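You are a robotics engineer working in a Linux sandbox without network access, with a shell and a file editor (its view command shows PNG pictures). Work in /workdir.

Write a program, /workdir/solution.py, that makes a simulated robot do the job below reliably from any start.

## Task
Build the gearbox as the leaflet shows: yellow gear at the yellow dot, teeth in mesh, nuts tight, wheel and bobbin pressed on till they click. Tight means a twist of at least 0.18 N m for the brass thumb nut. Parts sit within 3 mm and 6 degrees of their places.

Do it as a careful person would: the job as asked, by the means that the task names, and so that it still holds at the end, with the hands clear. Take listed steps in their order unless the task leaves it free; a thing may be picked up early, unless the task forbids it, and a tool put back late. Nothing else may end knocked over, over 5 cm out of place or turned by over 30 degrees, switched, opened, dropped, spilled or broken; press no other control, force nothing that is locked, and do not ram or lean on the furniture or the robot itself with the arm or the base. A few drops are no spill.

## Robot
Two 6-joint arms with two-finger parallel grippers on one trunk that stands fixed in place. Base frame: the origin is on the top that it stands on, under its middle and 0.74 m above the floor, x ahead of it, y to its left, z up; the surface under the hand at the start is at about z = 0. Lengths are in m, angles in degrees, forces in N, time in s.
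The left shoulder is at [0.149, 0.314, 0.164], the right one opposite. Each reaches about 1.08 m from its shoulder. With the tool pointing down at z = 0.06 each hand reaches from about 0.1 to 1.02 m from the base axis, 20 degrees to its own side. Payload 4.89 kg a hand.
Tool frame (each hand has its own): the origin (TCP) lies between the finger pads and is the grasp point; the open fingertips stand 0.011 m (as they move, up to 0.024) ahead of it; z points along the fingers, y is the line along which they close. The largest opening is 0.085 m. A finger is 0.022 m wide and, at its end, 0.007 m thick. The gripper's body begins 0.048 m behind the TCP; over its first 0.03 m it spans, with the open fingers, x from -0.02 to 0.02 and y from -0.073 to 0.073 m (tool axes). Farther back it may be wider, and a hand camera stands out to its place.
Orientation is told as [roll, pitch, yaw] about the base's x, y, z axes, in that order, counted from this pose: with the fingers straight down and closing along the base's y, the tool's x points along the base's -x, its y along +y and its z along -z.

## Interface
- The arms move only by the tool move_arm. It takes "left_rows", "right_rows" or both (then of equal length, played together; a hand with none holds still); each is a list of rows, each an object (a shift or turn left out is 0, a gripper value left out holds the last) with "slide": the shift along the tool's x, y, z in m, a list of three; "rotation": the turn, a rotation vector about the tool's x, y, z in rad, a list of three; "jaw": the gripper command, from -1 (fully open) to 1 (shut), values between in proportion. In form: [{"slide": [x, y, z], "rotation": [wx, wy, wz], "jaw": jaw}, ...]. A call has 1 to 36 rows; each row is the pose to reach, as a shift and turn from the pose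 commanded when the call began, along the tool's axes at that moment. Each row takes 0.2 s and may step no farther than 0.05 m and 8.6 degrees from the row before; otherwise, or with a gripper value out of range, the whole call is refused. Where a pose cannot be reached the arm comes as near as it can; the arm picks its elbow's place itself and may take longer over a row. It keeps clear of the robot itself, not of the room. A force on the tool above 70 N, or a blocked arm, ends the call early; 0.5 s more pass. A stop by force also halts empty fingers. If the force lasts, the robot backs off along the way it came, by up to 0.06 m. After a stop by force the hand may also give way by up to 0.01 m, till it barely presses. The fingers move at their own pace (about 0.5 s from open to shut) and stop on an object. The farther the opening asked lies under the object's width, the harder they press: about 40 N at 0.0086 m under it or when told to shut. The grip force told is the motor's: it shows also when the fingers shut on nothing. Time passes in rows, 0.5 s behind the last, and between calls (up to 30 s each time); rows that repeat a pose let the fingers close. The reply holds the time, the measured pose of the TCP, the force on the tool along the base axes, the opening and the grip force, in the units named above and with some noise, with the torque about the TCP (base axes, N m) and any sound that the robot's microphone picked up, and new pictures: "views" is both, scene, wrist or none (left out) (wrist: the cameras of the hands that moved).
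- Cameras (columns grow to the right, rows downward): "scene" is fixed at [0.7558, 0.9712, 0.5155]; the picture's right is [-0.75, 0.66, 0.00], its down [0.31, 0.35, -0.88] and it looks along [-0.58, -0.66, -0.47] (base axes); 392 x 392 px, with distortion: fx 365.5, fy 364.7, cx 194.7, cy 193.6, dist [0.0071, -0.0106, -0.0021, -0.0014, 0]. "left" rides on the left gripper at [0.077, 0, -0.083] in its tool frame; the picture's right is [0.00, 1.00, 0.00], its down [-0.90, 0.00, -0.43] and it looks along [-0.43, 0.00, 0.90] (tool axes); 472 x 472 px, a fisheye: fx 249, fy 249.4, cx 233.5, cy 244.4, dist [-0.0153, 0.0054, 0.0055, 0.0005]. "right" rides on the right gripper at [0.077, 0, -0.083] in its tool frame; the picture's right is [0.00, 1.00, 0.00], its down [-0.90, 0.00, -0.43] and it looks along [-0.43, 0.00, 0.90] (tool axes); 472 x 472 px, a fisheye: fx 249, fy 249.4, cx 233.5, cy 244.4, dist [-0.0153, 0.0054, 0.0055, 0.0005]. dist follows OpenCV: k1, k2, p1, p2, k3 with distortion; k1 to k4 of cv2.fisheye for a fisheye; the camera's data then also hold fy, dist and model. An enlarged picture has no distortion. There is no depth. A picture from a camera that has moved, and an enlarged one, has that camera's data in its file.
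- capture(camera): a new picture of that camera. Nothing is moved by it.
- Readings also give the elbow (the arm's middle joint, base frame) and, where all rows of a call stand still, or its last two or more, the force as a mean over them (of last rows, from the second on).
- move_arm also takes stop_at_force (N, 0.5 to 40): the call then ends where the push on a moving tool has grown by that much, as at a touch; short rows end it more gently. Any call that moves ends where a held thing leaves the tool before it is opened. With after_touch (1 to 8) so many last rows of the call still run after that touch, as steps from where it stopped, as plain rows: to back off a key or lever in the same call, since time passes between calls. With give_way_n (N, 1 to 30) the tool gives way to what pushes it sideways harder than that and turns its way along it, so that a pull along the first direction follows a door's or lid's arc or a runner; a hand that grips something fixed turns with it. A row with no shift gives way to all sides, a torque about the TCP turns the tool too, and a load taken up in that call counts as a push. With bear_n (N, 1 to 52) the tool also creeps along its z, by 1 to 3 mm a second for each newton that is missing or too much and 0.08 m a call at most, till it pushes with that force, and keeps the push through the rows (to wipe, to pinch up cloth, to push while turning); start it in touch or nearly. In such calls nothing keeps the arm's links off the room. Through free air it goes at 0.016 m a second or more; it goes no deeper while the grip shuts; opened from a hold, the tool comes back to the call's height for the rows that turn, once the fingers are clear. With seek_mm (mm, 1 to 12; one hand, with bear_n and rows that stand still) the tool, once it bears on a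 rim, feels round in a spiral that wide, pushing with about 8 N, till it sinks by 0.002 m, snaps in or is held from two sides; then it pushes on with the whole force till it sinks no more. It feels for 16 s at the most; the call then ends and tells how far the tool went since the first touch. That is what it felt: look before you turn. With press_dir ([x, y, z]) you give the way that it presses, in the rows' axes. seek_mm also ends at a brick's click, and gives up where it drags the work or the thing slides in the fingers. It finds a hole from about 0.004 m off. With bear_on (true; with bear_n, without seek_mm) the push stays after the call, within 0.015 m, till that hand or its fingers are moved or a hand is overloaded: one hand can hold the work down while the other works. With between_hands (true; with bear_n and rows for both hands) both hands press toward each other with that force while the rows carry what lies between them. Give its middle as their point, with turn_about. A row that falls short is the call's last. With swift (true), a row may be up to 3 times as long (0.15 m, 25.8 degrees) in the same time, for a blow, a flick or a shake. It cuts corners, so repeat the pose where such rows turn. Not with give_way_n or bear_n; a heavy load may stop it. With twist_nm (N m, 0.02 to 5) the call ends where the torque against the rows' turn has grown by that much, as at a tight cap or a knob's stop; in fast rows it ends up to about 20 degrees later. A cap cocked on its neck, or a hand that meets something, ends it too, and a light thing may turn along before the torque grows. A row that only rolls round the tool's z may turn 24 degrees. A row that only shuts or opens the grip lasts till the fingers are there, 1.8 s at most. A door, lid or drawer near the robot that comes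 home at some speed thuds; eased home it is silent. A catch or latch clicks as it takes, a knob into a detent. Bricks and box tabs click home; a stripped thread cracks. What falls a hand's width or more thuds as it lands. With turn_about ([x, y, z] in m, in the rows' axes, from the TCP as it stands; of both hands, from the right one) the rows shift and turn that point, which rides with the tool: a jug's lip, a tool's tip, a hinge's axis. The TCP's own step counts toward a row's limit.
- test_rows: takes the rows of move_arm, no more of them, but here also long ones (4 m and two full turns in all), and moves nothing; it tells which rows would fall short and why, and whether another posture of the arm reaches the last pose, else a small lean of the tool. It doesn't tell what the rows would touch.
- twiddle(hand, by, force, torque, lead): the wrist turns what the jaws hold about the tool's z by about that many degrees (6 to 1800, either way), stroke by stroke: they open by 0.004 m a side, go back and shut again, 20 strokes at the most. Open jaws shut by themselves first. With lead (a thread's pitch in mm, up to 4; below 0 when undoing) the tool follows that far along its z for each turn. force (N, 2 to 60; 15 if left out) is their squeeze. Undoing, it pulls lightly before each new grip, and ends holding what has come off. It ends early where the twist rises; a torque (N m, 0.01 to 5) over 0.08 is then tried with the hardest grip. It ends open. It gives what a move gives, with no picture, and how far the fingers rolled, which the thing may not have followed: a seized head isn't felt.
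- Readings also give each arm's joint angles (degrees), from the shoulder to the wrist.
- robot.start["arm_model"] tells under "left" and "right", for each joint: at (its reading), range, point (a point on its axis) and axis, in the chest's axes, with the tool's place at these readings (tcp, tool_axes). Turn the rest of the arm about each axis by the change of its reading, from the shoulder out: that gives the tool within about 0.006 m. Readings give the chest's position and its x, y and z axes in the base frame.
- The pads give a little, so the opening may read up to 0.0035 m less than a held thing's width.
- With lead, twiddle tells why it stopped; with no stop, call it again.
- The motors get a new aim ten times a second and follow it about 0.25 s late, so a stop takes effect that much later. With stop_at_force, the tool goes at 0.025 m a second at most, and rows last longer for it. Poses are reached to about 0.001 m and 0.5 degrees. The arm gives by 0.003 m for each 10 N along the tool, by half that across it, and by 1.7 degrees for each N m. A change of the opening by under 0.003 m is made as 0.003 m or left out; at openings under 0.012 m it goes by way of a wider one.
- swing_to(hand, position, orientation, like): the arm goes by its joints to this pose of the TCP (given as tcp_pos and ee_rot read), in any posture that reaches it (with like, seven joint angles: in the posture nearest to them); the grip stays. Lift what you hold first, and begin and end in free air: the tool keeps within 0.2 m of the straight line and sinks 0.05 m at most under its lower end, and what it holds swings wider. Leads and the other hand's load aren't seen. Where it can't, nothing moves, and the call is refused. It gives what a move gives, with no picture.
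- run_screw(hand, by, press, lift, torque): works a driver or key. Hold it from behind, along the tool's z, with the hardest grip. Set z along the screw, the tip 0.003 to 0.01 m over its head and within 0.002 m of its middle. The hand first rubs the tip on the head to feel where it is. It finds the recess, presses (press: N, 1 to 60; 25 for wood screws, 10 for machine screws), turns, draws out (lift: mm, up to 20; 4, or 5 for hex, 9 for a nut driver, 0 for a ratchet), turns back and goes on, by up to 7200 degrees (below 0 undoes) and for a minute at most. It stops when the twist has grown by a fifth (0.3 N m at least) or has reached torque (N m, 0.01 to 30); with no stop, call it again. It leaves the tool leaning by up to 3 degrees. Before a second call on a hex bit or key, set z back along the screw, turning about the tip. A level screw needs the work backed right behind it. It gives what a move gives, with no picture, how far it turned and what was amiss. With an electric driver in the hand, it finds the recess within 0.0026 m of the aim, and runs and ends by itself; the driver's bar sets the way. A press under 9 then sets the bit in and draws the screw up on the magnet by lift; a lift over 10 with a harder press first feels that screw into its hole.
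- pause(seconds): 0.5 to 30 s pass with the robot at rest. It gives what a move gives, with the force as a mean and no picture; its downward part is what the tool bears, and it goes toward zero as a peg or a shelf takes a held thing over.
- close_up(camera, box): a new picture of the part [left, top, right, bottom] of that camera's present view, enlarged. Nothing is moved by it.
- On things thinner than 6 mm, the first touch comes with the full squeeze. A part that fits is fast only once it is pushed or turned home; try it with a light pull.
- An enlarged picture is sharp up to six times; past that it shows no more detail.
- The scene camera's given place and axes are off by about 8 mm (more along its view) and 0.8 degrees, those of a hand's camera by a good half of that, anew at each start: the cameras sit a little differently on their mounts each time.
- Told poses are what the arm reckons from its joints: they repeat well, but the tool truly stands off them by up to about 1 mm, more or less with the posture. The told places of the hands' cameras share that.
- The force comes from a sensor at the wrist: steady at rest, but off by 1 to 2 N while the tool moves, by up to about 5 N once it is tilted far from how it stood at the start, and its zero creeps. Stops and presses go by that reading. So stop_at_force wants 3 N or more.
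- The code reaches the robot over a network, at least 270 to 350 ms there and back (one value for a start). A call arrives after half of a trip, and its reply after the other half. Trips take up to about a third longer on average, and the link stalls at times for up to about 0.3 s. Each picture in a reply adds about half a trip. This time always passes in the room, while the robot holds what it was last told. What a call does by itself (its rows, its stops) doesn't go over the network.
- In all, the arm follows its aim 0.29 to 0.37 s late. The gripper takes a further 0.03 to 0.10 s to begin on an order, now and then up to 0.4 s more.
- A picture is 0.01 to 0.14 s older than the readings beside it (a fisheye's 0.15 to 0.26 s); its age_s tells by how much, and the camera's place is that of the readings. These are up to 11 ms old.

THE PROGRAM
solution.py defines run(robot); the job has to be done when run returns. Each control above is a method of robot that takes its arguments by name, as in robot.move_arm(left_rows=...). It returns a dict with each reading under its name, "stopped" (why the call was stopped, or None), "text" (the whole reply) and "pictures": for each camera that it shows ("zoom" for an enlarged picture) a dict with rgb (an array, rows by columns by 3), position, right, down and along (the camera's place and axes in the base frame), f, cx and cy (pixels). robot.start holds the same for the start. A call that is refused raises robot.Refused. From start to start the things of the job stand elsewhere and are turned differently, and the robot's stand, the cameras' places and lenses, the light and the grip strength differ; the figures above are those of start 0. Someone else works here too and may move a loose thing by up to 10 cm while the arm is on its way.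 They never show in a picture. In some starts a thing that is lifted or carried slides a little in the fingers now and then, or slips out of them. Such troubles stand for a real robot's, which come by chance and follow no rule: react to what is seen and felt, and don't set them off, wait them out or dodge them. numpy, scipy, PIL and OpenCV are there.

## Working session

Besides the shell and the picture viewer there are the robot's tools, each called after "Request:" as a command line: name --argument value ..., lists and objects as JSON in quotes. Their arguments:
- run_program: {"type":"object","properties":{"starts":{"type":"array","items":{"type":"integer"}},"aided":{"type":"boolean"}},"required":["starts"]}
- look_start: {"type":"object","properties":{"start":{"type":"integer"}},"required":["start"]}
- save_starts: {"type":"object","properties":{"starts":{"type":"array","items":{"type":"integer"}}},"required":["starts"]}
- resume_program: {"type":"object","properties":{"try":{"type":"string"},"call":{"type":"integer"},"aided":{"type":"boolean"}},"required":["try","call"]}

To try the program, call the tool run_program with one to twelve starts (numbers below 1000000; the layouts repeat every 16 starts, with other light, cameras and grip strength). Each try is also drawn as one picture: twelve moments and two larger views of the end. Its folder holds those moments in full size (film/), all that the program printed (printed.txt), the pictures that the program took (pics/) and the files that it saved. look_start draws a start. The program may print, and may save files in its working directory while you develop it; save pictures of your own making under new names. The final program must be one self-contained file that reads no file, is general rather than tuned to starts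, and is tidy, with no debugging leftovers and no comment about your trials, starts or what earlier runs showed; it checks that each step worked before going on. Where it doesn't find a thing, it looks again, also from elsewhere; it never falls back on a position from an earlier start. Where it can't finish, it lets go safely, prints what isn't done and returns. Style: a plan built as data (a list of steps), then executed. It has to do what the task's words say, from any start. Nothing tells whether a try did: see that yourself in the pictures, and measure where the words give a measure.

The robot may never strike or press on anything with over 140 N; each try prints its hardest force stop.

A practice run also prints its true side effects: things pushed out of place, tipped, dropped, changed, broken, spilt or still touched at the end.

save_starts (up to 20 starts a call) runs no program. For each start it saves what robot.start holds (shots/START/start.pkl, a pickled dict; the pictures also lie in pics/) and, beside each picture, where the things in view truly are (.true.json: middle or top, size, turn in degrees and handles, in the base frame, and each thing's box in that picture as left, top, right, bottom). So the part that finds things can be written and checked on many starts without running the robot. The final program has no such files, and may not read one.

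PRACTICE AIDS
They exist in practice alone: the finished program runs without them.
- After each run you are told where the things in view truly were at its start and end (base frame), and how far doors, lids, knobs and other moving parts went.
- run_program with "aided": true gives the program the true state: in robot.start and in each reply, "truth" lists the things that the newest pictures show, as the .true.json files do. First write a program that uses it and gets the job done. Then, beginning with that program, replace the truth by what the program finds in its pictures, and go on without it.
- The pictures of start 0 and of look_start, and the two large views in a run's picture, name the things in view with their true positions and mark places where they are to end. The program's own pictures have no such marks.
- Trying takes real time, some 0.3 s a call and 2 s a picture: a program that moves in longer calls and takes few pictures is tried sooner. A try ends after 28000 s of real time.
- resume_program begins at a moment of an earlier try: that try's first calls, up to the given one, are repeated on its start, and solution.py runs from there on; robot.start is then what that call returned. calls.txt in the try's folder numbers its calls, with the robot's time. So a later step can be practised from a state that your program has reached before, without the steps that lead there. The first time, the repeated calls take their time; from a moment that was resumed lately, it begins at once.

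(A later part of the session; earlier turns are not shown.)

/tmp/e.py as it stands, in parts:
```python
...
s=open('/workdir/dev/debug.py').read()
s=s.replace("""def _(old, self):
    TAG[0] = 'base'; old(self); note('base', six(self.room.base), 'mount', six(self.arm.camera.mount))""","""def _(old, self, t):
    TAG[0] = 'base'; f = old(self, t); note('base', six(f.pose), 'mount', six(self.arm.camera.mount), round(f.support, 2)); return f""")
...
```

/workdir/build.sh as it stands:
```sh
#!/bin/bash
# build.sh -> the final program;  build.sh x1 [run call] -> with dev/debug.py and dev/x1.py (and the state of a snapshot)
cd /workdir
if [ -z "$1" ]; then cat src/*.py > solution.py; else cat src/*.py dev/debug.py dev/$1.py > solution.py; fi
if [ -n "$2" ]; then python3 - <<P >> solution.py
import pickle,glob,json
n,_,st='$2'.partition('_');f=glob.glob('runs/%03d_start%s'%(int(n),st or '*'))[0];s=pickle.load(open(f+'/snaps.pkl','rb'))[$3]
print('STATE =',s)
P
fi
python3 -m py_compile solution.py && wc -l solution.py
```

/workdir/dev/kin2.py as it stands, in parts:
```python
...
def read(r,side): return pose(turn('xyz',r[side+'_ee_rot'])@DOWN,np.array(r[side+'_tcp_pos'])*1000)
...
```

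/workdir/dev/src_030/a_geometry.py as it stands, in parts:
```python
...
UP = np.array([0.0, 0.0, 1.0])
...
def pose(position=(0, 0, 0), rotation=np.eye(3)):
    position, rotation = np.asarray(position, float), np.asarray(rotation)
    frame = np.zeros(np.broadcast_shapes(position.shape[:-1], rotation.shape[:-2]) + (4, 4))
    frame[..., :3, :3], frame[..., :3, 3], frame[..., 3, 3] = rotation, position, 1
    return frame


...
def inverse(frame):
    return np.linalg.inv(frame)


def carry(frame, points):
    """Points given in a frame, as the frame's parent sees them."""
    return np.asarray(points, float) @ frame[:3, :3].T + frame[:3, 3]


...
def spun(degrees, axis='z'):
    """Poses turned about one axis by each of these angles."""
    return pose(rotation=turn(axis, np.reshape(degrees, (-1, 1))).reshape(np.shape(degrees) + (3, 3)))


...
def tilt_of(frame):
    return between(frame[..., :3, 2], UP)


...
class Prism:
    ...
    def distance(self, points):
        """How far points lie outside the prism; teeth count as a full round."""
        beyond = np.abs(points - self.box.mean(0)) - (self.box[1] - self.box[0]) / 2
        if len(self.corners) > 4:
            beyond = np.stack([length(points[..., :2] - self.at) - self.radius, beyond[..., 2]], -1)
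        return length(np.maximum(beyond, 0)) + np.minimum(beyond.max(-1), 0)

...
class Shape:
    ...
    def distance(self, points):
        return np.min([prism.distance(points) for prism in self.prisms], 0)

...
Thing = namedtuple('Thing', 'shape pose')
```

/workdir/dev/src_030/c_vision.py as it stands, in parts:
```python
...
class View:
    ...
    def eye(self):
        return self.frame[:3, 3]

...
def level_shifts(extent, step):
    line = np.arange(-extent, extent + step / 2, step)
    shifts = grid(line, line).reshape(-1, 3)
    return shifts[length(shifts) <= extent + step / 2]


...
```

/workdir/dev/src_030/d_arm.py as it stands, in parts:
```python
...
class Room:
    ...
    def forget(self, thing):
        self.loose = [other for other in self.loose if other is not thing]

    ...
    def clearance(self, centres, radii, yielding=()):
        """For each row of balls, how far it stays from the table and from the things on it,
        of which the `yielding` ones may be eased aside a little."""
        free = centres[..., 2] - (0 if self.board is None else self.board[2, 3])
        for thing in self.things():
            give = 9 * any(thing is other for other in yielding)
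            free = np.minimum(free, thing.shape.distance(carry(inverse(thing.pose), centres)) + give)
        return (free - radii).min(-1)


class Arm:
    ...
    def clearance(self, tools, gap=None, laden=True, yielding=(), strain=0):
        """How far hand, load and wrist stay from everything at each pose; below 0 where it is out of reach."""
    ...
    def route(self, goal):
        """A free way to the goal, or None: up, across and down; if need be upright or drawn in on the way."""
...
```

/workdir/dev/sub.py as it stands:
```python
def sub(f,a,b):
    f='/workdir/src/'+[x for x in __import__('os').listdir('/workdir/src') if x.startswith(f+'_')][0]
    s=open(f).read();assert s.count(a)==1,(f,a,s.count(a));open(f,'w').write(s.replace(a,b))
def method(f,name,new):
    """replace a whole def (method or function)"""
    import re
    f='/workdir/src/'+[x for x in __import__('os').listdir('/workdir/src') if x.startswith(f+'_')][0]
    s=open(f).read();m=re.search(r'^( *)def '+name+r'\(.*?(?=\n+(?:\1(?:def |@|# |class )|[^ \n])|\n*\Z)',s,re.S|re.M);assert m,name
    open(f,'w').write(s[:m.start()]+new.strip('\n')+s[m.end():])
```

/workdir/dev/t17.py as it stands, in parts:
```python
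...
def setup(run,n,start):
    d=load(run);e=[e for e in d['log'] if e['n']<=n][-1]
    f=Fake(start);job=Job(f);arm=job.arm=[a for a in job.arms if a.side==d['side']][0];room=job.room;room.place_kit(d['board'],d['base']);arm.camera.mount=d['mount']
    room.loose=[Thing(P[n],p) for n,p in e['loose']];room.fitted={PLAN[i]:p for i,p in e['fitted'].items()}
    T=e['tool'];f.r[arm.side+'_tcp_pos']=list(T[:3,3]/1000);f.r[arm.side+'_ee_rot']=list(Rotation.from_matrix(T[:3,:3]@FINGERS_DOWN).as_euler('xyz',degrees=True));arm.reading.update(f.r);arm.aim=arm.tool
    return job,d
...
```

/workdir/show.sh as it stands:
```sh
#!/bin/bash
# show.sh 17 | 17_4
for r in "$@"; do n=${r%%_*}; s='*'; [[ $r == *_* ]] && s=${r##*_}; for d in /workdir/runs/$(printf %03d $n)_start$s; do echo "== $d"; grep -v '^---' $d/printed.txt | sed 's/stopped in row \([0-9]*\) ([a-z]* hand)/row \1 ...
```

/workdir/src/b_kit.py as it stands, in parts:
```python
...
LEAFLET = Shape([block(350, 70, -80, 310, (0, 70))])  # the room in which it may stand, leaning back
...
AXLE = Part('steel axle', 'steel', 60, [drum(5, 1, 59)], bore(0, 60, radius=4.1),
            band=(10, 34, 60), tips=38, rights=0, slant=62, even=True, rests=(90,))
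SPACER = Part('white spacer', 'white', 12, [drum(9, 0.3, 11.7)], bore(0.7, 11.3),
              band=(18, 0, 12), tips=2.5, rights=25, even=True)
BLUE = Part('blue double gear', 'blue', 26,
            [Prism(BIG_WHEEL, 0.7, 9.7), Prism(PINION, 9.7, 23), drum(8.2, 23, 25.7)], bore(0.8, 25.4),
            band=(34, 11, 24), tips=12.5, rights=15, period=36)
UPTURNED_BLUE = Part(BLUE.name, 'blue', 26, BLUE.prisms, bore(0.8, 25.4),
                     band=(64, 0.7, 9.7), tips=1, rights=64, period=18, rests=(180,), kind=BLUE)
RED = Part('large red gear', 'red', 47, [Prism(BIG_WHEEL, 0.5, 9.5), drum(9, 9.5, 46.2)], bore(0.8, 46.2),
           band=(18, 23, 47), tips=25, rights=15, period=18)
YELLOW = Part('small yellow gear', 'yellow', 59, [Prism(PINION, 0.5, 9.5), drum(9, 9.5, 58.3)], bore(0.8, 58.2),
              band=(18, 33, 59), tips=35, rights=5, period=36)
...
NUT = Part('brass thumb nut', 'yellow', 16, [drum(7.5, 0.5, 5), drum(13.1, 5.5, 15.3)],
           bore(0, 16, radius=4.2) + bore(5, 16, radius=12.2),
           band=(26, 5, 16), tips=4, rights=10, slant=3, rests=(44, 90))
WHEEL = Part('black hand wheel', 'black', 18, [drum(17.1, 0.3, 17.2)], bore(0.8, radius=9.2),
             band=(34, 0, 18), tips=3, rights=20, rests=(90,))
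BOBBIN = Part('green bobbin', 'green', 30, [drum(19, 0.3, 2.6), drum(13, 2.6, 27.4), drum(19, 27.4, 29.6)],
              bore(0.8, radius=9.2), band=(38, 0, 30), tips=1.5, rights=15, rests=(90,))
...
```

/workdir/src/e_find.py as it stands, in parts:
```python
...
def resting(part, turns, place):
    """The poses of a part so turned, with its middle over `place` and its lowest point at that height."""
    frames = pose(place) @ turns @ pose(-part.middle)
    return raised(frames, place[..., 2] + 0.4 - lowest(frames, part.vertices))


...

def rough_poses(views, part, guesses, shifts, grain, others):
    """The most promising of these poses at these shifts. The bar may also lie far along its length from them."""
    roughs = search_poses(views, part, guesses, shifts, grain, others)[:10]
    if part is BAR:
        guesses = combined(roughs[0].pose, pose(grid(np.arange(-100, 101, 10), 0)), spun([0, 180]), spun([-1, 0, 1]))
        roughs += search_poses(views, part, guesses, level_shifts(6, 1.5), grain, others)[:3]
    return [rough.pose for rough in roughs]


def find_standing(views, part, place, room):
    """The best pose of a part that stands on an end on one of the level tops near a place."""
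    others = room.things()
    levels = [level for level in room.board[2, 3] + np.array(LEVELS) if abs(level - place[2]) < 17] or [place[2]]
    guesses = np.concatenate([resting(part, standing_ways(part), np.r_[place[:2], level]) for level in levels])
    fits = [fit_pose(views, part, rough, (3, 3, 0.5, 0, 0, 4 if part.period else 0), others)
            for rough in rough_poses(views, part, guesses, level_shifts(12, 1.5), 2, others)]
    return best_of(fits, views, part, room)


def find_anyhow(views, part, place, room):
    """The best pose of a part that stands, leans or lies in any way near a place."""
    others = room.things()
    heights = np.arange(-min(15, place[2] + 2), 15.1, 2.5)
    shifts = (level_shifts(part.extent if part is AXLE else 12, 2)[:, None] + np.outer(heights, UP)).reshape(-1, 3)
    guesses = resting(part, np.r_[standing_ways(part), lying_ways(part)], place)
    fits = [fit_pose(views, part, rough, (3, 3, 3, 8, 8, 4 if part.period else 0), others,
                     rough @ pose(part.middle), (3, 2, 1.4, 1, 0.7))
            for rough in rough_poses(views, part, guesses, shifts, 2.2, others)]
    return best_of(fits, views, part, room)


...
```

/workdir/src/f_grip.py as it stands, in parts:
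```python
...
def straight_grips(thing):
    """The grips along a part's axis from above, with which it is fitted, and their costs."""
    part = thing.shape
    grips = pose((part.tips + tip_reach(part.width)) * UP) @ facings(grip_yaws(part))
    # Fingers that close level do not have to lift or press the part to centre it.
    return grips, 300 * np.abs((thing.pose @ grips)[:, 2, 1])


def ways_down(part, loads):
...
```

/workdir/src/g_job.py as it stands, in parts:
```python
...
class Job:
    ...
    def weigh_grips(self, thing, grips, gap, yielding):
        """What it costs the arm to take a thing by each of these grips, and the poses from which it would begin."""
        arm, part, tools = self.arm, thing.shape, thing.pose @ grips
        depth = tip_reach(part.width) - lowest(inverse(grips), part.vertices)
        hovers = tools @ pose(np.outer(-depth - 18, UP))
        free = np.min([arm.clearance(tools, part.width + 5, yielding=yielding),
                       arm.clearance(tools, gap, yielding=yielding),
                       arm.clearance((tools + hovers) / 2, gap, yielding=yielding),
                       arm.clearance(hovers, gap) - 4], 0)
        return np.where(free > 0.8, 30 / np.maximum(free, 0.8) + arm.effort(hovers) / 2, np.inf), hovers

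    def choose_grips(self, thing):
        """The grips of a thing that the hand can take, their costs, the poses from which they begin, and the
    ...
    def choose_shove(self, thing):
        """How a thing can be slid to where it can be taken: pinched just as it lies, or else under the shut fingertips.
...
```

```bash
cd /workdir && cat dev/t22.py dev/sub.py dev/debug.py dev/x0.py dev/x8.py; cat dev/t44.py | head -40; ./show.sh 32_109 | cut -c1-220 | head -80
```

```text
# re-identify logged inspections:  t22.py NAMEPART [runs]
exec(open('dev/t14.py').read().split("if __name__")[0])
def groups(d):
    g=[]
    for e in d['log']:
        if isinstance(e['tag'],tuple) and e['tag'][0]=='inspect':
            if g and g[-1][0]['tag'] is e['tag'] or g and np.allclose(g[-1][0]['tag'][1],e['tag'][1]) and e['n']-g[-1][-1]['n']<5:g[-1].append(e)
            else:g.append([e])
    return g
RUNS='17_13 17_2 17_4 18_18 18_20 18_24 19_19 19_25 19_26 19_30 19_36 19_45'.split()
if __name__=='__main__':
  for run in sys.argv[2:] or RUNS:
    d=load(run);out=[];seen=[]
    for g in groups(d):
        t=g[0]['tag']
        if len(g)<2 or not any(sys.argv[1] in n for n in t[2]):continue
        room=room_of(d,g[0]['loose']);room.fitted={PLAN[i]:p for i,p in g[0]['fitted'].items()}
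        if sum(length(p-t[1][:2])<30 for p in seen)>1:continue
        seen.append(t[1][:2]);place=np.array([*t[1][:2],room.ground(t[1])])
        th,s=identify([e['view'] for e in g[:2]],[P[n] for n in t[2]],place,room)
        out.append(f"{g[1]['n']}:"+(f"{th.shape.name.split()[-1]} z{middle_of(th)[2]:.1f} t{tilt_of(th.pose):.0f} {s:.2f}" if s>0.38 else f'-{s:.2f}'))
    print(run,' | '.join(out),flush=True)
def sub(f,a,b):
    f='/workdir/src/'+[x for x in __import__('os').listdir('/workdir/src') if x.startswith(f+'_')][0]
    s=open(f).read();assert s.count(a)==1,(f,a,s.count(a));open(f,'w').write(s.replace(a,b))
def method(f,name,new):
    """replace a whole def (method or function)"""
    import re
    f='/workdir/src/'+[x for x in __import__('os').listdir('/workdir/src') if x.startswith(f+'_')][0]
    s=open(f).read();m=re.search(r'^( *)def '+name+r'\(.*?(?=\n+(?:\1(?:def |@|# |class )|[^ \n])|\n*\Z)',s,re.S|re.M);assert m,name
    open(f,'w').write(s[:m.start()]+new.strip('\n')+s[m.end():])

# ===== development only =====
import pickle, time, traceback, sys
np.set_printoptions(suppress=True, linewidth=200, precision=1)
LOG = []; CALLS = [0]; TAG = ['']; SUP = []; SNAPS = {}; JOB = []; STATE = None; SHOW = [False]
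def note(*a): print(f'  [{CALLS[0]}]', *a)
def wrap_(owner, name):
    def deco(f):
        old = getattr(owner, name); setattr(owner, name, lambda *a, **k: f(old, *a, **k))
    return deco
def six(T): return np.r_[T[:3, 3], Rotation.from_matrix(T[:3, :3]).as_rotvec(degrees=True)]
@wrap_(Arm, 'call')
def _(old, self, control, **a):
    CALLS[0] += 1; r = old(self, control, **a)
    for k, p in (r.get('pictures') or {}).items():
        LOG.append(dict(n=CALLS[0], pic=p, tool=self.tool, gap=self.gap, side=self.side, load=self.load and (self.load.shape.name, self.load.pose), tag=TAG[0],
                        loose=[(t.shape.name, t.pose) for t in self.room.loose], fitted={PLAN.index(s): p for s, p in self.room.fitted.items()}))
    if control == 'twiddle' or r.get('heard') or {'twist_nm', 'bear_n'} & set(a) or (r['stopped'] and 'stop_at_force' not in a) or a.get('stop_at_force', 0) > 12:
        note(control, {k: v for k, v in a.items() if 'rows' not in k and k not in ('hand', 'press_dir', 'lead', 'force')}, {k: r[k] for k in r if 'left' not in k and 'right' not in k and 'chest' not in k and 'head' not in k and k not in ('time', 'text', 'pictures', 'arm_model', 'truth')},
             'gap', round(self.gap, 1), 'tool', carry(inverse(self.room.base), self.tool[:3, 3]) if self.room.base is not None else '')
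    return r
def save(job):
    pickle.dump(dict(log=LOG, gains=job.arm.camera.gains, base=job.room.base, board=job.room.board, mount=job.arm.camera.mount, side=job.arm.side), open('log.pkl', 'wb'))
_rec = best_of
def best_of(*a):
    f = _rec(*a); SUP.append(round(float(f.support), 2)); return f
@wrap_(Job, 'inspect')
def _(old, self, place, parts):
    TAG[0] = ('inspect', place, [p.name for p in parts]); SUP.clear(); r = old(self, place, parts)
    note('inspect', np.round(place[:2]), parts[0].name, '->', *[f'{x.shape.name} {middle_of(x)} tilt {tilt_of(x.pose):.0f}' for x in r], SUP); return r
@wrap_(Job, 'overview')
def _(old, self, *a):
    TAG[0] = 'overview'; note('overview', a); return old(self, *a)
@wrap_(Job, 'measure_base')
def _(old, self, t):
    TAG[0] = 'base'; f = old(self, t); note('base', six(f.pose), 'mount', six(self.arm.camera.mount), round(f.support, 2)); return f
@wrap_(Job, 'pick')
def _(old, self, thing):
    TAG[0] = 'pick'; old(self, thing); L = self.arm.load.pose
    note(f'picked {thing.shape.name} slant {180 - tilt_of(L):.0f} tool {180 - tilt_of(self.arm.tool):.0f} middle {carry(L, thing.shape.middle)} gap {self.arm.gap:.1f}')
_fit = fit_pose
def fit_pose(*a, **k):
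    f = _fit(*a, **k); FITS.append(round(f.support, 2)); return f
FITS = []
@wrap_(Job, 'measure_load')
def _(old, self):
    TAG[0] = 'load'; b = self.arm.load.pose; FITS.clear(); r = old(self); L = self.arm.load.pose
    note(f'in hand: tool {180 - tilt_of(self.arm.tool):.0f} lean {tilt_of(self.arm.held.pose):.0f} shift {L[:3, 3] - b[:3, 3]} turn {six(L @ inverse(b))[3:]} {[FITS[0], max(FITS[1:-5]), max(FITS[-5:])]}'); return r
@wrap_(Job, 'sight')
def _(old, self, step, views):
    f = old(self, step, views); T = self.on_gearbox(f.pose)
    note(f'sight {T[:3, 3] - [step.x, 0, step.seat]} spin {heading(T[:3, 0]):.0f} support {f.support:.2f}'); return f
@wrap_(Job, 'review')
def _(old, self, step):
    TAG[0] = ('review', PLAN.index(step)); return old(self, step)
@wrap_(Job, 'lower')
def _(old, self, step):
    TAG[0] = ('lower', PLAN.index(step)); r = old(self, step); note(f'lowered {self.on_gearbox(self.arm.held.pose)[:3, 3] - [step.x, 0, step.rest]}'); return r
@wrap_(Job, 'follow_base')
def _(old, self):
    TAG[0] = 'follow'; b = self.room.base; FITS.clear(); old(self); note('base moved', six(inverse(b) @ self.room.base)[[0, 1, 5]], FITS)
@wrap_(Arm, 'weigh')
def _(old, self):
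    old(self)
    if abs(self.tare - self.upward_force) > 1.5: note('weight', round(self.tare - self.upward_force, 1))
@wrap_(Job, 'shove')
def _(old, self, thing):
    note('drag out', thing.shape.name, middle_of(thing)); old(self, thing); note('dragged to', self.last_seen, 'tool', round(180 - tilt_of(self.arm.tool)))
@wrap_(Job, 'set_down')
def _(old, self):
    note('set down'); old(self)
@wrap_(Job, 'carry_out')
def _(old, job, step):
    if step in job.done: return
    r = job.room; print(f'{step.label} (snap {CALLS[0]}, t {job.arm.reading["time"]:.0f})')
    SNAPS[CALLS[0]] = dict(side=job.arm.side, base=r.base.tolist(), board=r.board.tolist(), mount=job.arm.camera.mount.tolist(), gains=job.arm.camera.gains.tolist(),
        loose=[(t.shape.name, t.pose.tolist()) for t in r.loose], fitted={PLAN.index(s): p.tolist() for s, p in r.fitted.items()}, calls=CALLS[0])
    pickle.dump(SNAPS, open('snaps.pkl', 'wb')); old(job, step)
@wrap_(Job, '__init__')
def _(old, job, robot):
    JOB.append(job)
    if not STATE: return old(job, robot)
    class Stand:
        def __getattr__(s, k): return getattr(robot, k)
    t = Stand(); t.start = dict(robot.start); t.start['pictures'] = {side: robot.capture(camera=side)['pictures'][side] for side in ('left', 'right')}
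    old(job, t); s = STATE; P = {x.name: x for x in PARTS}; r = job.room
    job.arm = [a for a in job.arms if a.side == s['side']][0]; r.place_kit(np.array(s["board"]), np.array(s["base"]))
    job.arm.camera.mount = np.array(s['mount']); job.arm.camera.gains = np.array(s['gains'], np.float32); CALLS[0] = s['calls'] + 2
    r.loose = [Thing(P[n], np.array(p)) for n, p in s['loose']]; r.fitted = {PLAN[i]: np.array(p) for i, p in s['fitted'].items()}
    job.done = list(r.fitted); job.prepare = lambda: None
_run = run
def run(robot):
    try: _run(robot)
    except Exception: traceback.print_exc(file=sys.stdout)
    save(JOB[0]); print('-' * 2600)

Job.TRIES = 4
@wrap_(Job, 'carry_out')
def _(old, job, step):
    if step in job.done: return
    old(job, step); raise Trouble('enough')
exec(open('dev/lib.py').read())
import os
def truth(n):
    T={}
    for f in glob.glob(f'shots/{n%16}/pics/*.true.json'):
        j=json.load(open(f));j=j if isinstance(j,list) else j.get('things',j)
        for t in j: T[t['name']]=t
    L=T['gearbox leaflet'];return pose(1000*np.array(L['centre'])*[1,1,0],turn('z',L['yaw'])),L['size']
if __name__=='__main__':
  for n in range(16):
    B=pose((308,272,0),turn('z',-135)) if n in (0,1,9,13) else pose((293.5,-258,0),turn('z',-45))
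    try:L,s=truth(n);print(n,six(inverse(B)@L)[[0,1,5]].round(),s,end='; ')
    except Exception as e:print(n,'-',end='; ')
  ims=[]
  for run in ('30_109','30_106'):
    d=load(run);L,_=truth(int(run.split('_')[1]))
    F=L@pose((0,-96.5,0),turn('x',-27));S=Shape([block(210,1.5,0,297,(0,1.5))])
    es=[e for e in d['log'] if e['tag']=='overview'][:5]
    ims+=[draw(es[k]['view'],S,F) for k in (0,2,4)]
  montage(ims,'pics/a.png',3,440,list(range(6)))
== /workdir/runs/032_start109
blue gear on the middle axle (snap 175, t 923)
blue gear on the middle axle: the blue double gear is no longer where it was seen
 [185] base moved [ 0.5 0.1 -0.1] [0.51, 0.51]
 [189] inspect [259. 82.] blue double gear -> [0.07, 0.03]
 [193] inspect [259. 82.] blue double gear -> [0.07, 0.03]
 [193] overview (20, 90)
 [207] inspect [240. 44.] blue double gear -> [0.3, 0.24]
 [211] inspect [270. 67.] blue double gear -> [0.0, 0.28]
 [211] overview (-120, 0)
 [225] inspect [240. 47.] blue double gear -> [0.14, 0.16]
 [229] inspect [221. 20.] blue double gear -> [0.13, 0.25]
 [233] inspect [266. 68.] blue double gear -> [0.0, 0.02]
 [233] overview (-40, 180)
 [247] inspect [239. 45.] blue double gear -> [0.21, 0.27]
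 [251] inspect [219. 17.] blue double gear -> [0.13, 0.19]
 [255] inspect [264. 67.] blue double gear -> [0.0, 0.04]
blue gear on the middle axle: no blue double gear is to be seen
 [263] base moved [ 0.2 -0.1 0. ] [0.51, 0.51]
 [267] inspect [259. 82.] blue double gear -> [0.08, 0.02]
 [271] inspect [275. 89.] blue double gear -> [0.01, 0.03]
 [271] overview (20, 90)
 [285] inspect [240. 45.] blue double gear -> [0.31, 0.28]
 [289] inspect [218. 15.] blue double gear -> [0.12, 0.15]
 [289] overview (-120, 0)
 [306] inspect [241. 47.] blue double gear -> [0.15, 0.17]
 [310] inspect [220. 21.] blue double gear -> [0.11, 0.0]
 [310] overview (-40, 180)
 [324] inspect [239. 46.] blue double gear -> [0.29, 0.19]
 [328] inspect [219. 17.] blue double gear -> [0.12, 0.36]
blue gear on the middle axle: no blue double gear is to be seen
 [336] base moved [-0.2 -0.1 -0.1] [0.52, 0.52]
 [340] inspect [259. 82.] blue double gear -> [0.07, 0.02]
 [344] inspect [190. 4.] blue double gear -> [0.0, 0.0]
 [344] overview (20, 90)
 [358] inspect [241. 45.] blue double gear -> blue double gear [251.9 35.2 12.3] tilt 180 [0.63]
 [358] drag out blue double gear [251.9 35.2 12.3]
blue gear on the middle axle: the blue double gear lies where the hand cannot take it
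 [365] base moved [0.1 0.2 0. ] [0.51, 0.51]
 [369] inspect [252. 35.] blue double gear -> blue double gear [251.9 35.2 12.9] tilt 180 [0.61]
 [369] drag out blue double gear [251.9 35.2 12.9]
blue gear on the middle axle: the blue double gear lies where the hand cannot take it
 [376] base moved [-0.1 -0.2 -0.1] [0.5, 0.5]
 [380] inspect [252. 35.] blue double gear -> blue double gear [252. 35.2 12.4] tilt 180 [0.62]
 [380] drag out blue double gear [252. 35.2 12.4]
blue gear on the middle axle: the blue double gear lies where the hand cannot take it
Stopped: gave up after 6 tries
Not done: blue gear on the middle axle, red gear in mesh on the far axle, yellow gear in mesh at the yellow dot, spacer on the blue gear, bridge bar on the posts, nut tight at the yellow dot, far nut tight, bobbin clicke
```

```bash
cd /workdir && cp -r src dev/src_032 && python3 - <<'P'
exec(open('/workdir/dev/sub.py').read())
sub('e',"""def rough_poses(views""","""def leeway(part):
    \"\"\"How far a part's middle may lie from the place where its colour was seen.\"\"\"
    return part.extent if part is AXLE else np.clip(0.6 * part.extent, 12, 21)


def rough_poses(views""")
sub('e',"level_shifts(12, 1.5), 2, others)]","level_shifts(min(leeway(part), 21), 1.5), 2, others)]")
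sub('e',"level_shifts(part.extent if part is AXLE else 12, 2)","level_shifts(leeway(part), 2)")
P
./build.sh x0; head -30 dev/t14.py; head -20 dev/lib.py; time python3 dev/t22.py blue 32_109
```

```text
1850 solution.py
exec(open('dev/lib.py').read())
def room_of(d,loose=()):
    r=Room();r.place_kit(d['board'],d['base'])
    for y in (420,-420): r.fixed.append(Thing(COLUMN,pose((60,y,164))))
    r.loose=[Thing(P[n],p) for n,p in loose];return r
def overviews(d):
    es=[e for e in d['log'] if e['tag']=='overview'];return [es[i:i+5] for i in range(0,len(es),5)]
if __name__=='__main__':
  rows=[]
  for run in ('17_13','17_2','17_4'):
    d=load(run);es=overviews(d)[0]
    last=[e for e in d['log'] if e['tag']!='overview' and not e['fitted']][-1]
    room=room_of(d);d['cam'].gains[:]=1
    o=Overview([e['view'] for e in es],room);print(d['cam'].gains)
    o.leave_out([Thing(P[n],p) for n,p in last['loose'] if 'spacer' not in n])
    bl=lambda i:cv2.GaussianBlur(i.astype('f4'),(0,0),3)
    W=sum(o.weights)+1e-3
    best=np.argmax(o.weights,0)
    avg=np.take_along_axis(np.array(o.maps),best[None,...,None],0)[0]*(W>0.01)[...,None]
    s=sum(bl(o.marks(r,'white')*w) for r,w in zip(o.maps,o.weights))/(sum(bl(w) for w in o.weights)+.2)
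    rows.append(np.hstack([np.clip(avg,0,255)[::-1,:,::-1].astype('u1'),cv2.cvtColor(np.clip(s*500,0,255).astype('u1')[::-1],cv2.COLOR_GRAY2BGR)]))
  cv2.imwrite('pics/a.png',np.vstack(rows))
import sys,time,pickle,json,glob
exec(''.join(open(f).read() for f in sorted(glob.glob('/workdir/src/*.py'))))
from montage import montage
np.set_printoptions(suppress=True,linewidth=200,precision=2)
P={s.part.name:s.part for s in PLAN}
def six(T): return np.r_[T[:3, 3], Rotation.from_matrix(T[:3, :3]).as_rotvec(degrees=True)]
def folder(run):
    n,_,s=str(run).partition('_');return glob.glob(f'/workdir/runs/{int(n):03d}_start{s or "*"}')[0]
def load(run):
    d=pickle.load(open(folder(run)+'/log.pkl','rb'));cam=Camera(d['log'][0]['pic'],d['log'][0]['tool']);cam.mount=d['mount']
    if 'gains' in d: cam.gains=d['gains']
    for e in d['log']: e['view']=View(e['pic'],cam,e['tool'],e['gap'])
    d['cam']=cam;return d
def bgr(view): return np.ascontiguousarray(view.rgb[:,:,::-1].astype('u1'))
def draw(view,shape,T,others=(),im=None,col=(255,0,255)):
    im=bgr(view) if im is None else im
    P,uv,n=view.edges(shape,T,others)
    for (u,v),(a,b) in zip(uv,n): cv2.line(im,(int((u-b*1.2)*16),int((v+a*1.2)*16)),(int((u+b*1.2)*16),int((v-a*1.2)*16)),col,1,cv2.LINE_AA,4)
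    return im
32_109 189:-0.07 | 193:-0.07 | 207:gear z12.8 t180 0.58 | 225:gear z13.1 t180 0.58 | 229:-0.16 | 251:-0.20 | 344:-0.00
real	3m18.720s
user	3m16.039s
sys	0m1.275s
```

```bash
cd /workdir && python3 - <<'P'
exec(open('/workdir/dev/sub.py').read())
method('e','leeway','''def leeway(part):
    """How far a part's middle may lie from the place where its colour was seen."""
    return 21 if part in (BLUE, RED) else 12
''')
sub('e',"level_shifts(min(leeway(part), 21), 1.5)","level_shifts(leeway(part), 1.5)")
sub('e',"    shifts = (level_shifts(leeway(part), 2)[:, None] + np.outer(heights, UP)).reshape(-1, 3)\n",
"    across = level_shifts(part.extent if part is AXLE else leeway(part), 2)\n    shifts = (across[:, None] + np.outer(heights, UP)).reshape(-1, 3)\n")
P
(time python3 dev/t22.py gear 30_109 30_96 30_99 ) > /tmp/a.txt 2>&1 &
(time python3 dev/t22.py gear 30_104 30_106 30_110 30_101 30_112) > /tmp/b.txt 2>&1 ; wait; cat /tmp/a.txt /tmp/b.txt; rm -f pics/a.png; python3 dev/t44.py
```

```text
30_109 34:gear z37.8 t0 0.64 | 38:gear z27.5 t0 0.67 | 46:gear z43.9 t0 0.72 | 192:-0.07 | 196:-0.28 | 215:gear z27.0 t172 0.71 | 308:gear z12.8 t180 0.55 | 319:gear z12.7 t177 0.70
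30_96 33:gear z38.0 t0 0.63 | 37:gear z27.0 t0 0.58 | 45:gear z43.3 t0 0.73
30_99 33:gear z38.0 t0 0.64 | 37:gear z27.2 t0 0.58 | 45:gear z43.3 t0 0.67

real	4m35.487s
user	4m27.541s
sys	0m2.125s
30_104 33:gear z37.9 t0 0.60 | 37:gear z27.1 t0 0.58 | 45:gear z43.8 t0 0.74
30_106 33:gear z31.5 t15 0.66 | 37:gear z27.7 t0 0.64 | 45:gear z43.9 t0 0.72
30_110 33:gear z31.6 t16 0.64 | 37:gear z27.1 t0 0.67 | 45:gear z44.1 t0 0.68
30_101 33:gear z37.9 t0 0.69 | 37:gear z27.0 t0 0.66 | 45:gear z43.7 t0 0.69
30_112 33:gear z38.7 t0 0.65 | 37:gear z27.2 t0 0.65 | 45:gear z43.5 t0 0.71 | 163:gear z38.0 t0 0.65

real	1m50.663s
user	1m46.460s
sys	0m1.919s
0 [-39. 252.  -4.] [0.42, 0.193, 0.265]; 1 [ 40. 261.   1.] [0.42, 0.193, 0.265]; 2 [-13. 263.   4.] [0.42, 0.193, 0.265]; 3 [ 72. 270.   2.] [0.42, 0.193, 0.265]; 4 [ 17. 257.  -1.] [0.42, 0.193, 0.265]; 5 [-63. 266.  -2.] [0.42, 0.193, 0.265]; 6 [-23. 246.   2.] [0.42, 0.193, 0.265]; 7 [-112.  254.    9.] [0.42, 0.193, 0.265]; 8 [-40. 234.  -1.] [0.42, 0.193, 0.265]; 9 -; 10 [120. 271. -10.] [0.42, 0.193, 0.265]; 11 [ -9. 271.   3.] [0.42, 0.193, 0.265]; 12 [ 20. 268.   2.] [0.42, 0.193, 0.265]; 13 [-53. 258.   1.] [0.42, 0.193, 0.265]; 14 [-62. 272.   0.] [0.42, 0.193, 0.265]; 15 [ 20. 263.   1.] [0.42, 0.193, 0.265]; 
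```

View /workdir/pics/a.png

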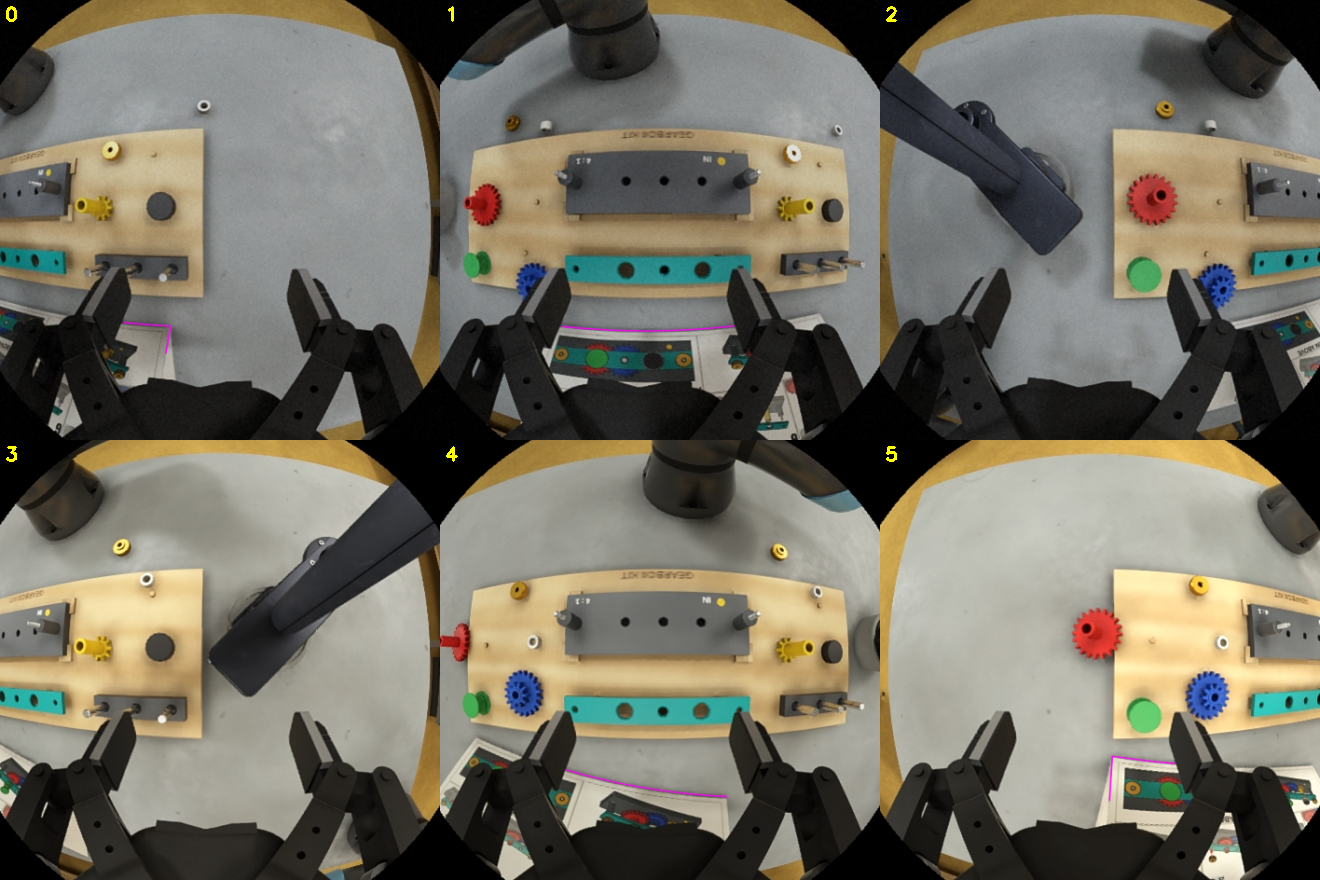

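```bash
cd /workdir && python3 - <<'P'
exec(open('/workdir/dev/sub.py').read())
sub('d','''        """For each row of balls, how far it stays from the table and from the things on it,
        of which the `yielding` ones may be eased aside a little."""''','''        """For each row of balls, how far it stays from the table and from the things on it.
        `yielding` lists things, each with the depth to which the balls may go into it."""''')
sub('d',"give = 9 * any(thing is other for other in yielding)","give = sum(depth for other, depth in yielding if other is thing)")
sub('g','''        part = thing.shape
        neighbours = [other for other in self.room.loose if other is not thing]
''','''        part = thing.shape
        neighbours = [(other, 9) for other in self.room.loose if other is not thing]
        # The leaflet cannot stand where the part lies.
        depth = -LEAFLET.distance(carry(inverse(self.room.leaflet.pose) @ thing.pose, part.vertices)).min()
        neighbours.append((self.room.leaflet, np.clip(depth + 3, 0, 40)))
''')
P
cat dev/t17.py | head -30; cat dev/t43.py
```

```text
exec(open('dev/fake.py').read().split("if __name__")[0])
exec(open('dev/lib.py').read())
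def setup(run,n,start):
    d=load(run);e=[e for e in d['log'] if e['n']<=n][-1]
    f=Fake(start);job=Job(f);arm=job.arm=[a for a in job.arms if a.side==d['side']][0];room=job.room;room.place_kit(d['board'],d['base']);arm.camera.mount=d['mount']
    room.loose=[Thing(P[n],p) for n,p in e['loose']];room.fitted={PLAN[i]:p for i,p in e['fitted'].items()}
    T=e['tool'];f.r[arm.side+'_tcp_pos']=list(T[:3,3]/1000);f.r[arm.side+'_ee_rot']=list(Rotation.from_matrix(T[:3,:3]@FINGERS_DOWN).as_euler('xyz',degrees=True));arm.reading.update(f.r);arm.aim=arm.tool
    return job,d
def report(job,th):
    t=time.time();part=th.shape
    try:
        g,costs,h,gap=job.choose_grips(th);i=costs.argmin();L=inverse(g[i]);cs,fl=ways_down(part,L[None]);w=cs[0].argmin()
        print(part.name,'tilt',round(tilt_of(th.pose)),'gap',gap,np.isfinite(costs).sum(),round(costs[i]),'slant',round(180-tilt_of(g[i])),'tool',round(180-tilt_of(h[i])),carry(L,part.middle),'down',PITCHES[w],cs[0,w].round(),fl[0,w].round(1),'free',job.arm.clearance((th.pose@g[i])[None],gap).round(1),round(time.time()-t,1))
    except Trouble as e:print(e)
if __name__=='__main__':
  for a in (('17_4',187,4),('17_13',127,13),('17_2',90,2)):
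    job,d=setup(*a);print(a)
    for th in job.room.loose:report(job,th)
exec(open('dev/t17.py').read().rsplit('if __name__',1)[0])
def trial(job,T):
    job.room.loose=[t for t in job.room.loose if t.shape.kind is not BLUE];th=Thing(UPTURNED_BLUE,T);job.room.loose.append(th)
    t=time.time();c=job.choose_grips(th)
    if not c: print('none');return
    g,costs,h,gap=c;i=costs.argmin();L=inverse(g[i]);cs,fl=ways_down(th.shape,L[None]);w=cs[0].argmin()
    lean=tilt_of(facings(0,PITCHES[w])[0]@L)
    job.room.forget(th);arm=job.arm;arm.load=Thing(th.shape,L);part=th.shape
    places=job.spare_places(part)
    turns = pose(rotation=combined(places, facings(0, PITCHES[[w]]), L)[:, :3, :3])
    goals = resting(part, turns, places[:,:3,3] + fl[0,w]*UP) @ inverse(L)
    free = np.minimum(arm.clearance(goals, opening_for(part), laden=False), arm.clearance(raised(goals,25),64) - 14);arm.load=None
    print(np.round(middle_of(th)),'n',np.isfinite(costs).sum(),'cost',round(costs[i]),'gap',gap,'tool',round(180-tilt_of(h[i])),'wheel in tool',carry(L,5.2*UP),'down',PITCHES[w],'lean',round(lean),'fall',fl[0,w].round(1),'places',len(places),(free>0.3).sum(),round(time.time()-t,1))
for run,n,st in (('30_109',234,13),('30_101',130,8)):
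    job,d=setup(run,n,st);rng=np.random.default_rng(1)
    spots=[carry(job.room.board,(x,y,0)) for x,y in ((165,10),(170,60),(200,-60),(240,60),(150,80),(200,150),(340,0),(200,-160))]+[p[:3,3] for p in job.spare_places(BLUE)[::90]][:4]
    for p in spots:
        p=np.r_[p[:2],job.room.ground(p)]
        trial(job,resting(BLUE,spun(rng.uniform(0,360))@spun(180,'y'),p))
```

```bash
cd /workdir && cat > dev/t46.py <<'P'
exec(open('dev/t17.py').read().rsplit('if __name__',1)[0])
for run,n,st in (('30_109',234,13),('30_101',130,8)):
    job,d=setup(run,n,st);base=[t for t in job.room.loose if t.shape.kind is not BLUE];out=[]
    cases=[(UPTURNED_BLUE,spun(180,'y'),(207,145)),(UPTURNED_BLUE,spun(180,'y'),(207,128)),(BLUE,np.eye(4),(100,145)),(SPACER,np.eye(4),(0,125)),(SPACER,np.eye(4),(-50,145)),(SPACER,spun(90,'y'),(150,140)),(NUT,np.eye(4),(50,135)),(NUT,spun(44,'y'),(-150,140)),
       (AXLE,spun(90,'y'),(-200,130)),(AXLE,spun(90,'x'),(-150,142)),(RED,np.eye(4),(0,145)),(YELLOW,spun(80,'y'),(0,135)),(BOBBIN,spun(90,'y'),(200,135)),(WHEEL,np.eye(4),(-200,135))]
    for part,R,(x,y) in cases:
        p=carry(job.room.board,(x,y,0));p[2]=0
        th=Thing(part,resting(part,job.room.board@R if 0 else pose(rotation=job.room.board[:3,:3])@R,p));job.room.loose=base+[th]
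        t=time.time();c=job.choose_grips(th)
        if not c:
            job.room.forget(th)
            try: s=job.choose_shove(th);out.append(f'{part.name} {x},{y} shove {s[1][:2]}')
            except Trouble: out.append(f'{part.name} {x},{y} NONE')
            continue
        g,costs,h,gap=c;i=costs.argmin();job.arm.reading[job.arm.side+'_finger_gap']=gap/1000
        out.append(f'{part.name} {x},{y} cost {costs[i]:.0f} tool {180-tilt_of(h[i]):.0f} route {job.arm.route(h[i]) is not None}')
    print(run,' | '.join(out),flush=True)
P
time python3 dev/t46.py
```

```text
Still running in the background as job /tmp/bash_jobs.1000/4ff9d28c3417 (pid 10442).
```

```bash
cat /tmp/bash_jobs.1000/4ff9d28c3417/stdout; ps aux | grep t46 | head -3
```

```text
30_109 blue double gear 207,145 cost 2972 tool 15 route True | blue double gear 207,128 cost 3128 tool 20 route True | blue double gear 100,145 NONE | white spacer 0,125 cost 198 tool 10 route True | white spacer -50,145 NONE | white spacer 150,140 NONE | brass thumb nut 50,135 cost 280 tool 15 route True | brass thumb nut -150,140 NONE | steel axle -200,130 NONE | steel axle -150,142 cost 342 tool 35 route True | large red gear 0,145 cost 111 tool 5 route True | small yellow gear 0,135 NONE | green bobbin 200,135 NONE | black hand wheel -200,135 cost 166 tool 20 route True
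agent    10769  0.0  0.0   4320  2676 ?        S    07:55   0:00 grep t46
```

```bash
cd /workdir && kill -- -$(cat /tmp/bash_jobs.1000/4ff9d28c3417/pid); python3 - <<'P'
exec(open('/workdir/dev/sub.py').read())
sub('g','''        free = np.min([arm.clearance(tools, part.width + 5, yielding=yielding),
                       arm.clearance(tools, gap, yielding=yielding),
                       arm.clearance((tools + hovers) / 2, gap, yielding=yielding),
                       arm.clearance(hovers, gap) - 4], 0)
''','''        stages = (tools, part.width + 5, 0), (tools, gap, 0), ((tools + hovers) / 2, gap, 0), (hovers, gap, 4)
        free = np.min([arm.clearance(at, opening, yielding=yielding) - margin for at, opening, margin in stages], 0)
''')
P
sed -i "s/try: s=job.choose_shove(th);out.append(f'{part.name} {x},{y} shove {s\[1\]\[:2\]}')/try: raise Trouble()/" dev/t46.py; time python3 dev/t46.py
```

```text
30_109 blue double gear 207,145 cost 2948 tool 0 route True | blue double gear 207,128 cost 3128 tool 20 route True | blue double gear 100,145 cost 54 tool 0 route True | white spacer 0,125 cost 73 tool 0 route True | white spacer -50,145 cost 80 tool 0 route True | white spacer 150,140 NONE | brass thumb nut 50,135 cost 66 tool 0 route True | brass thumb nut -150,140 NONE | steel axle -200,130 NONE | steel axle -150,142 cost 330 tool 40 route True | large red gear 0,145 cost 27 tool 0 route True | small yellow gear 0,135 NONE | green bobbin 200,135 NONE | black hand wheel -200,135 cost 94 tool 0 route True
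30_101 blue double gear 207,145 cost 506 tool 45 route True | blue double gear 207,128 cost 3143 tool 20 route True | blue double gear 100,145 cost 86 tool 0 route True | white spacer 0,125 cost 101 tool 0 route True | white spacer -50,145 cost 110 tool 0 route True | white spacer 150,140 NONE | brass thumb nut 50,135 cost 97 tool 0 route True | brass thumb nut -150,140 NONE | steel axle -200,130 NONE | steel axle -150,142 cost 406 tool 20 route True | large red gear 0,145 cost 49 tool 0 route True | small yellow gear 0,135 NONE | green bobbin 200,135 NONE | black hand wheel -200,135 cost 123 tool 0 route True
real	7m7.207s
user	7m22.986s
sys	0m2.882s
```

```bash
cd /workdir && diff -r dev/src_032 src; ./build.sh x8 30_109 173
```

```text
diff -r dev/src_032/d_arm.py src/d_arm.py
60,61c60,61
<         """For each row of balls, how far it stays from the table and from the things on it,
<         of which the `yielding` ones may be eased aside a little."""
---
>         """For each row of balls, how far it stays from the table and from the things on it.
>         `yielding` lists things, each with the depth to which the balls may go into it."""
64c64
<             give = 9 * any(thing is other for other in yielding)
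---
>             give = sum(depth for other, depth in yielding if other is thing)
diff -r dev/src_032/e_find.py src/e_find.py
102a103,107
> def leeway(part):
>     """How far a part's middle may lie from the place where its colour was seen."""
>     return 21 if part in (BLUE, RED) else 12
> 
> 
118c123
<             for rough in rough_poses(views, part, guesses, level_shifts(12, 1.5), 2, others)]
---
>             for rough in rough_poses(views, part, guesses, level_shifts(leeway(part), 1.5), 2, others)]
126c131,132
<     shifts = (level_shifts(part.extent if part is AXLE else 12, 2)[:, None] + np.outer(heights, UP)).reshape(-1, 3)
---
>     across = level_shifts(part.extent if part is AXLE else leeway(part), 2)
>     shifts = (across[:, None] + np.outer(heights, UP)).reshape(-1, 3)
diff -r dev/src_032/g_job.py src/g_job.py
131,134c131,132
<         free = np.min([arm.clearance(tools, part.width + 5, yielding=yielding),
<                        arm.clearance(tools, gap, yielding=yielding),
<                        arm.clearance((tools + hovers) / 2, gap, yielding=yielding),
<                        arm.clearance(hovers, gap) - 4], 0)
---
>         stages = (tools, part.width + 5, 0), (tools, gap, 0), ((tools + hovers) / 2, gap, 0), (hovers, gap, 4)
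>         free = np.min([arm.clearance(at, opening, yielding=yielding) - margin for at, opening, margin in stages], 0)
141c139,142
<         neighbours = [other for other in self.room.loose if other is not thing]
---
>         neighbours = [(other, 9) for other in self.room.loose if other is not thing]
>         # The leaflet cannot stand where the part lies.
>         depth = -LEAFLET.distance(carry(inverse(self.room.leaflet.pose) @ thing.pose, part.vertices)).min()
>         neighbours.append((self.room.leaflet, np.clip(depth + 3, 0, 40)))
1857 solution.py
```

Request:
resume_program --try "030_start109" --call 308

```text
start 109: the program ran to its end; ended at 1290 s after 115 calls; force stops 0; side effects: none; picture: runs/033_start109/film.png
truly, at the start (base frame, m): steel axle middle [0.552, 0.417, 0.048], turned -135.0 degrees; steel axle middle [0.52, 0.385, 0.048], turned -135.0 degrees; steel axle middle [0.488, 0.354, 0.048], turned -135.0 degrees; small yellow gear middle [0.428, 0.4, 0.044], turned -135.0 degrees; blue double gear middle [0.259, 0.082, 0.027], turned -119.0 degrees; white spacer middle [0.1, 0.247, 0.009], turned -136.0 degrees; white spacer middle [0.423, 0.595, 0.006], turned -6.0 degrees; large red gear middle [0.112, 0.098, 0.038], turned -135.0 degrees; teal bridge bar middle [0.357, 0.223, 0.03], turned -135.0 degrees; brass thumb nut middle [0.382, 0.462, 0.022], turned -108.0 degrees; brass thumb nut middle [0.038, 0.212, 0.008], turned 39.0 degrees; black hand wheel middle [0.488, 0.46, 0.023], turned -135.0 degrees; green bobbin middle [0.166, 0.025, 0.029], turned -135.0 degrees; gearbox leaflet middle [0.528, 0.127, 0.133], turned -134.0 degrees; gearbox base middle [0.283, 0.297, 0.052], turned -135.0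 degrees; gearbox kit board middle [0.308, 0.272, 0.015], turned -135.0 degrees
truly, at the end (base frame, m): steel axle middle [0.256, 0.27, 0.048], turned -148.0 degrees; steel axle middle [0.32, 0.334, 0.048], turned -75.0 degrees; steel axle middle [0.288, 0.302, 0.048], turned -135.0 degrees; small yellow gear middle [0.428, 0.4, 0.044], turned -135.0 degrees; blue double gear middle [0.288, 0.302, 0.043], turned -135.0 degrees; white spacer middle [0.256, 0.27, 0.036], turned 44.0 degrees; white spacer middle [0.423, 0.595, 0.006], turned -6.0 degrees; large red gear middle [0.112, 0.098, 0.038], turned -135.0 degrees; teal bridge bar middle [0.358, 0.223, 0.03], turned -135.0 degrees; brass thumb nut middle [0.444, 0.474, 0.022], turned -108.0 degrees; brass thumb nut middle [0.038, 0.212, 0.008], turned 39.0 degrees; black hand wheel middle [0.488, 0.46, 0.023], turned -135.0 degrees; green bobbin middle [0.166, 0.025, 0.029], turned -135.0 degrees; gearbox base middle [0.283, 0.297, 0.052], turned -135.0 degrees; gearbox kit board middle [0.308, 0.272, 0.015], turned -135.0 degrees
---------------------------------------------------------------------------------------------------------------------------------------------------------------------------------------------------------------------------------------------------------------------------------------------------------------------------------------------------------------------------------------------------------------------------------------------------------------------------------------------------------------------------------------------------------------------------------------------------------------------------------------------------------------------------------------------------------------------------------------------------------------------------------------------------------------------------------------------------------------------------------------------------------------------------------------------------------------------------------------------------------------------------------------------------------------------------------------------------------------------------------------------------------------------------------------------------------------------------------------------------------------------------------------------------------------------------------------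------------------------------------------------------------------------------------------------------------------------------------------------------------------------------------------------------------------------------------------------------------------------------------------------------------------------------------------------------------------------------------------------------------------------------------------------------------------------------------------------------------------------------------------------------------------------------------------------------------------------------------------------------------------------------------------------------------------------------------------------------------------------------------------------------------------------------------------------------------------------------------------------------------------------------------------------------------------------------------------------------------------------------------------------------------------------------------------------------------------------------------------------------------------------------------------------------------------------------------------------------------
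```

```bash
cd /workdir && ./show.sh 33_109 | cut -c1-200 | head -70
```

```text
== /workdir/runs/033_start109
blue gear on the middle axle (snap 175, t 923)
blue gear on the middle axle: the blue double gear is no longer where it was seen
 [185] base moved [ 0.6 -0. -0.1] [0.53, 0.53]
 [189] inspect [259. 82.] blue double gear -> [0.0, 0.0]
 [193] inspect [259. 82.] blue double gear -> [0.08, 0.03]
 [193] overview (20, 90)
 [207] inspect [240. 43.] blue double gear -> blue double gear [252.1 34.8 12.7] tilt 180 [0.56, 0.58]
 [214] picked blue double gear slant 180 tool 0 middle [-6. 0.2 21.1] gap 64.4
 [214] set down
 [217] in hand: tool 0 lean 180 shift [ 0.3 -0.3 0.1] turn [ 0.1 -0.4 -0.8] [0.63, 0.63, 0.62]
 [224] inspect [336. 582.] blue double gear -> blue double gear [336.3 582.2 12. ] tilt 180 [0.68]
blue gear on the middle axle: the blue double gear is no longer where it was seen
 [235] base moved [-0.2 0.2 0. ] [0.52, 0.52]
 [239] inspect [336. 582.] blue double gear -> blue double gear [336.4 582.3 12.3] tilt 180 [0.71]
 [246] picked blue double gear slant 120 tool 60 middle [-0.9 -0.4 16.5] gap 64.4
 [246] set down
 [249] in hand: tool 55 lean 65 shift [0.3 0.3 0.2] turn [-0.2 0.1 0.3] [0.68, 0.68, 0.68]
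 [256] inspect [365. 668.] blue double gear -> [0.1, 0.17]
 [256] overview (20, 90)
 [272] inspect [365. 626.] blue double gear -> blue double gear [364.7 627.3 13.1] tilt 0 [0.63]
 [279] picked blue double gear slant 0 tool 0 middle [ 0. -0.1 22.4] gap 33.6
 [281] in hand: tool 0 lean 1 shift [-0.4 0. -0.3] turn [-0.1 -0.6 -0.4] [0.59, 0.59, 0.59]
 [283] lowered [ 0.1 -0.5 0.3]
 [286] sight [ 0.5 -0.6 0.9] spin 0 support 0.64
Stopped: enough
Not done: red gear in mesh on the far axle, yellow gear in mesh at the yellow dot, spacer on the blue gear, bridge bar on the posts, nut tight at the yellow dot, far nut tight, bobbin clicked onto the
```

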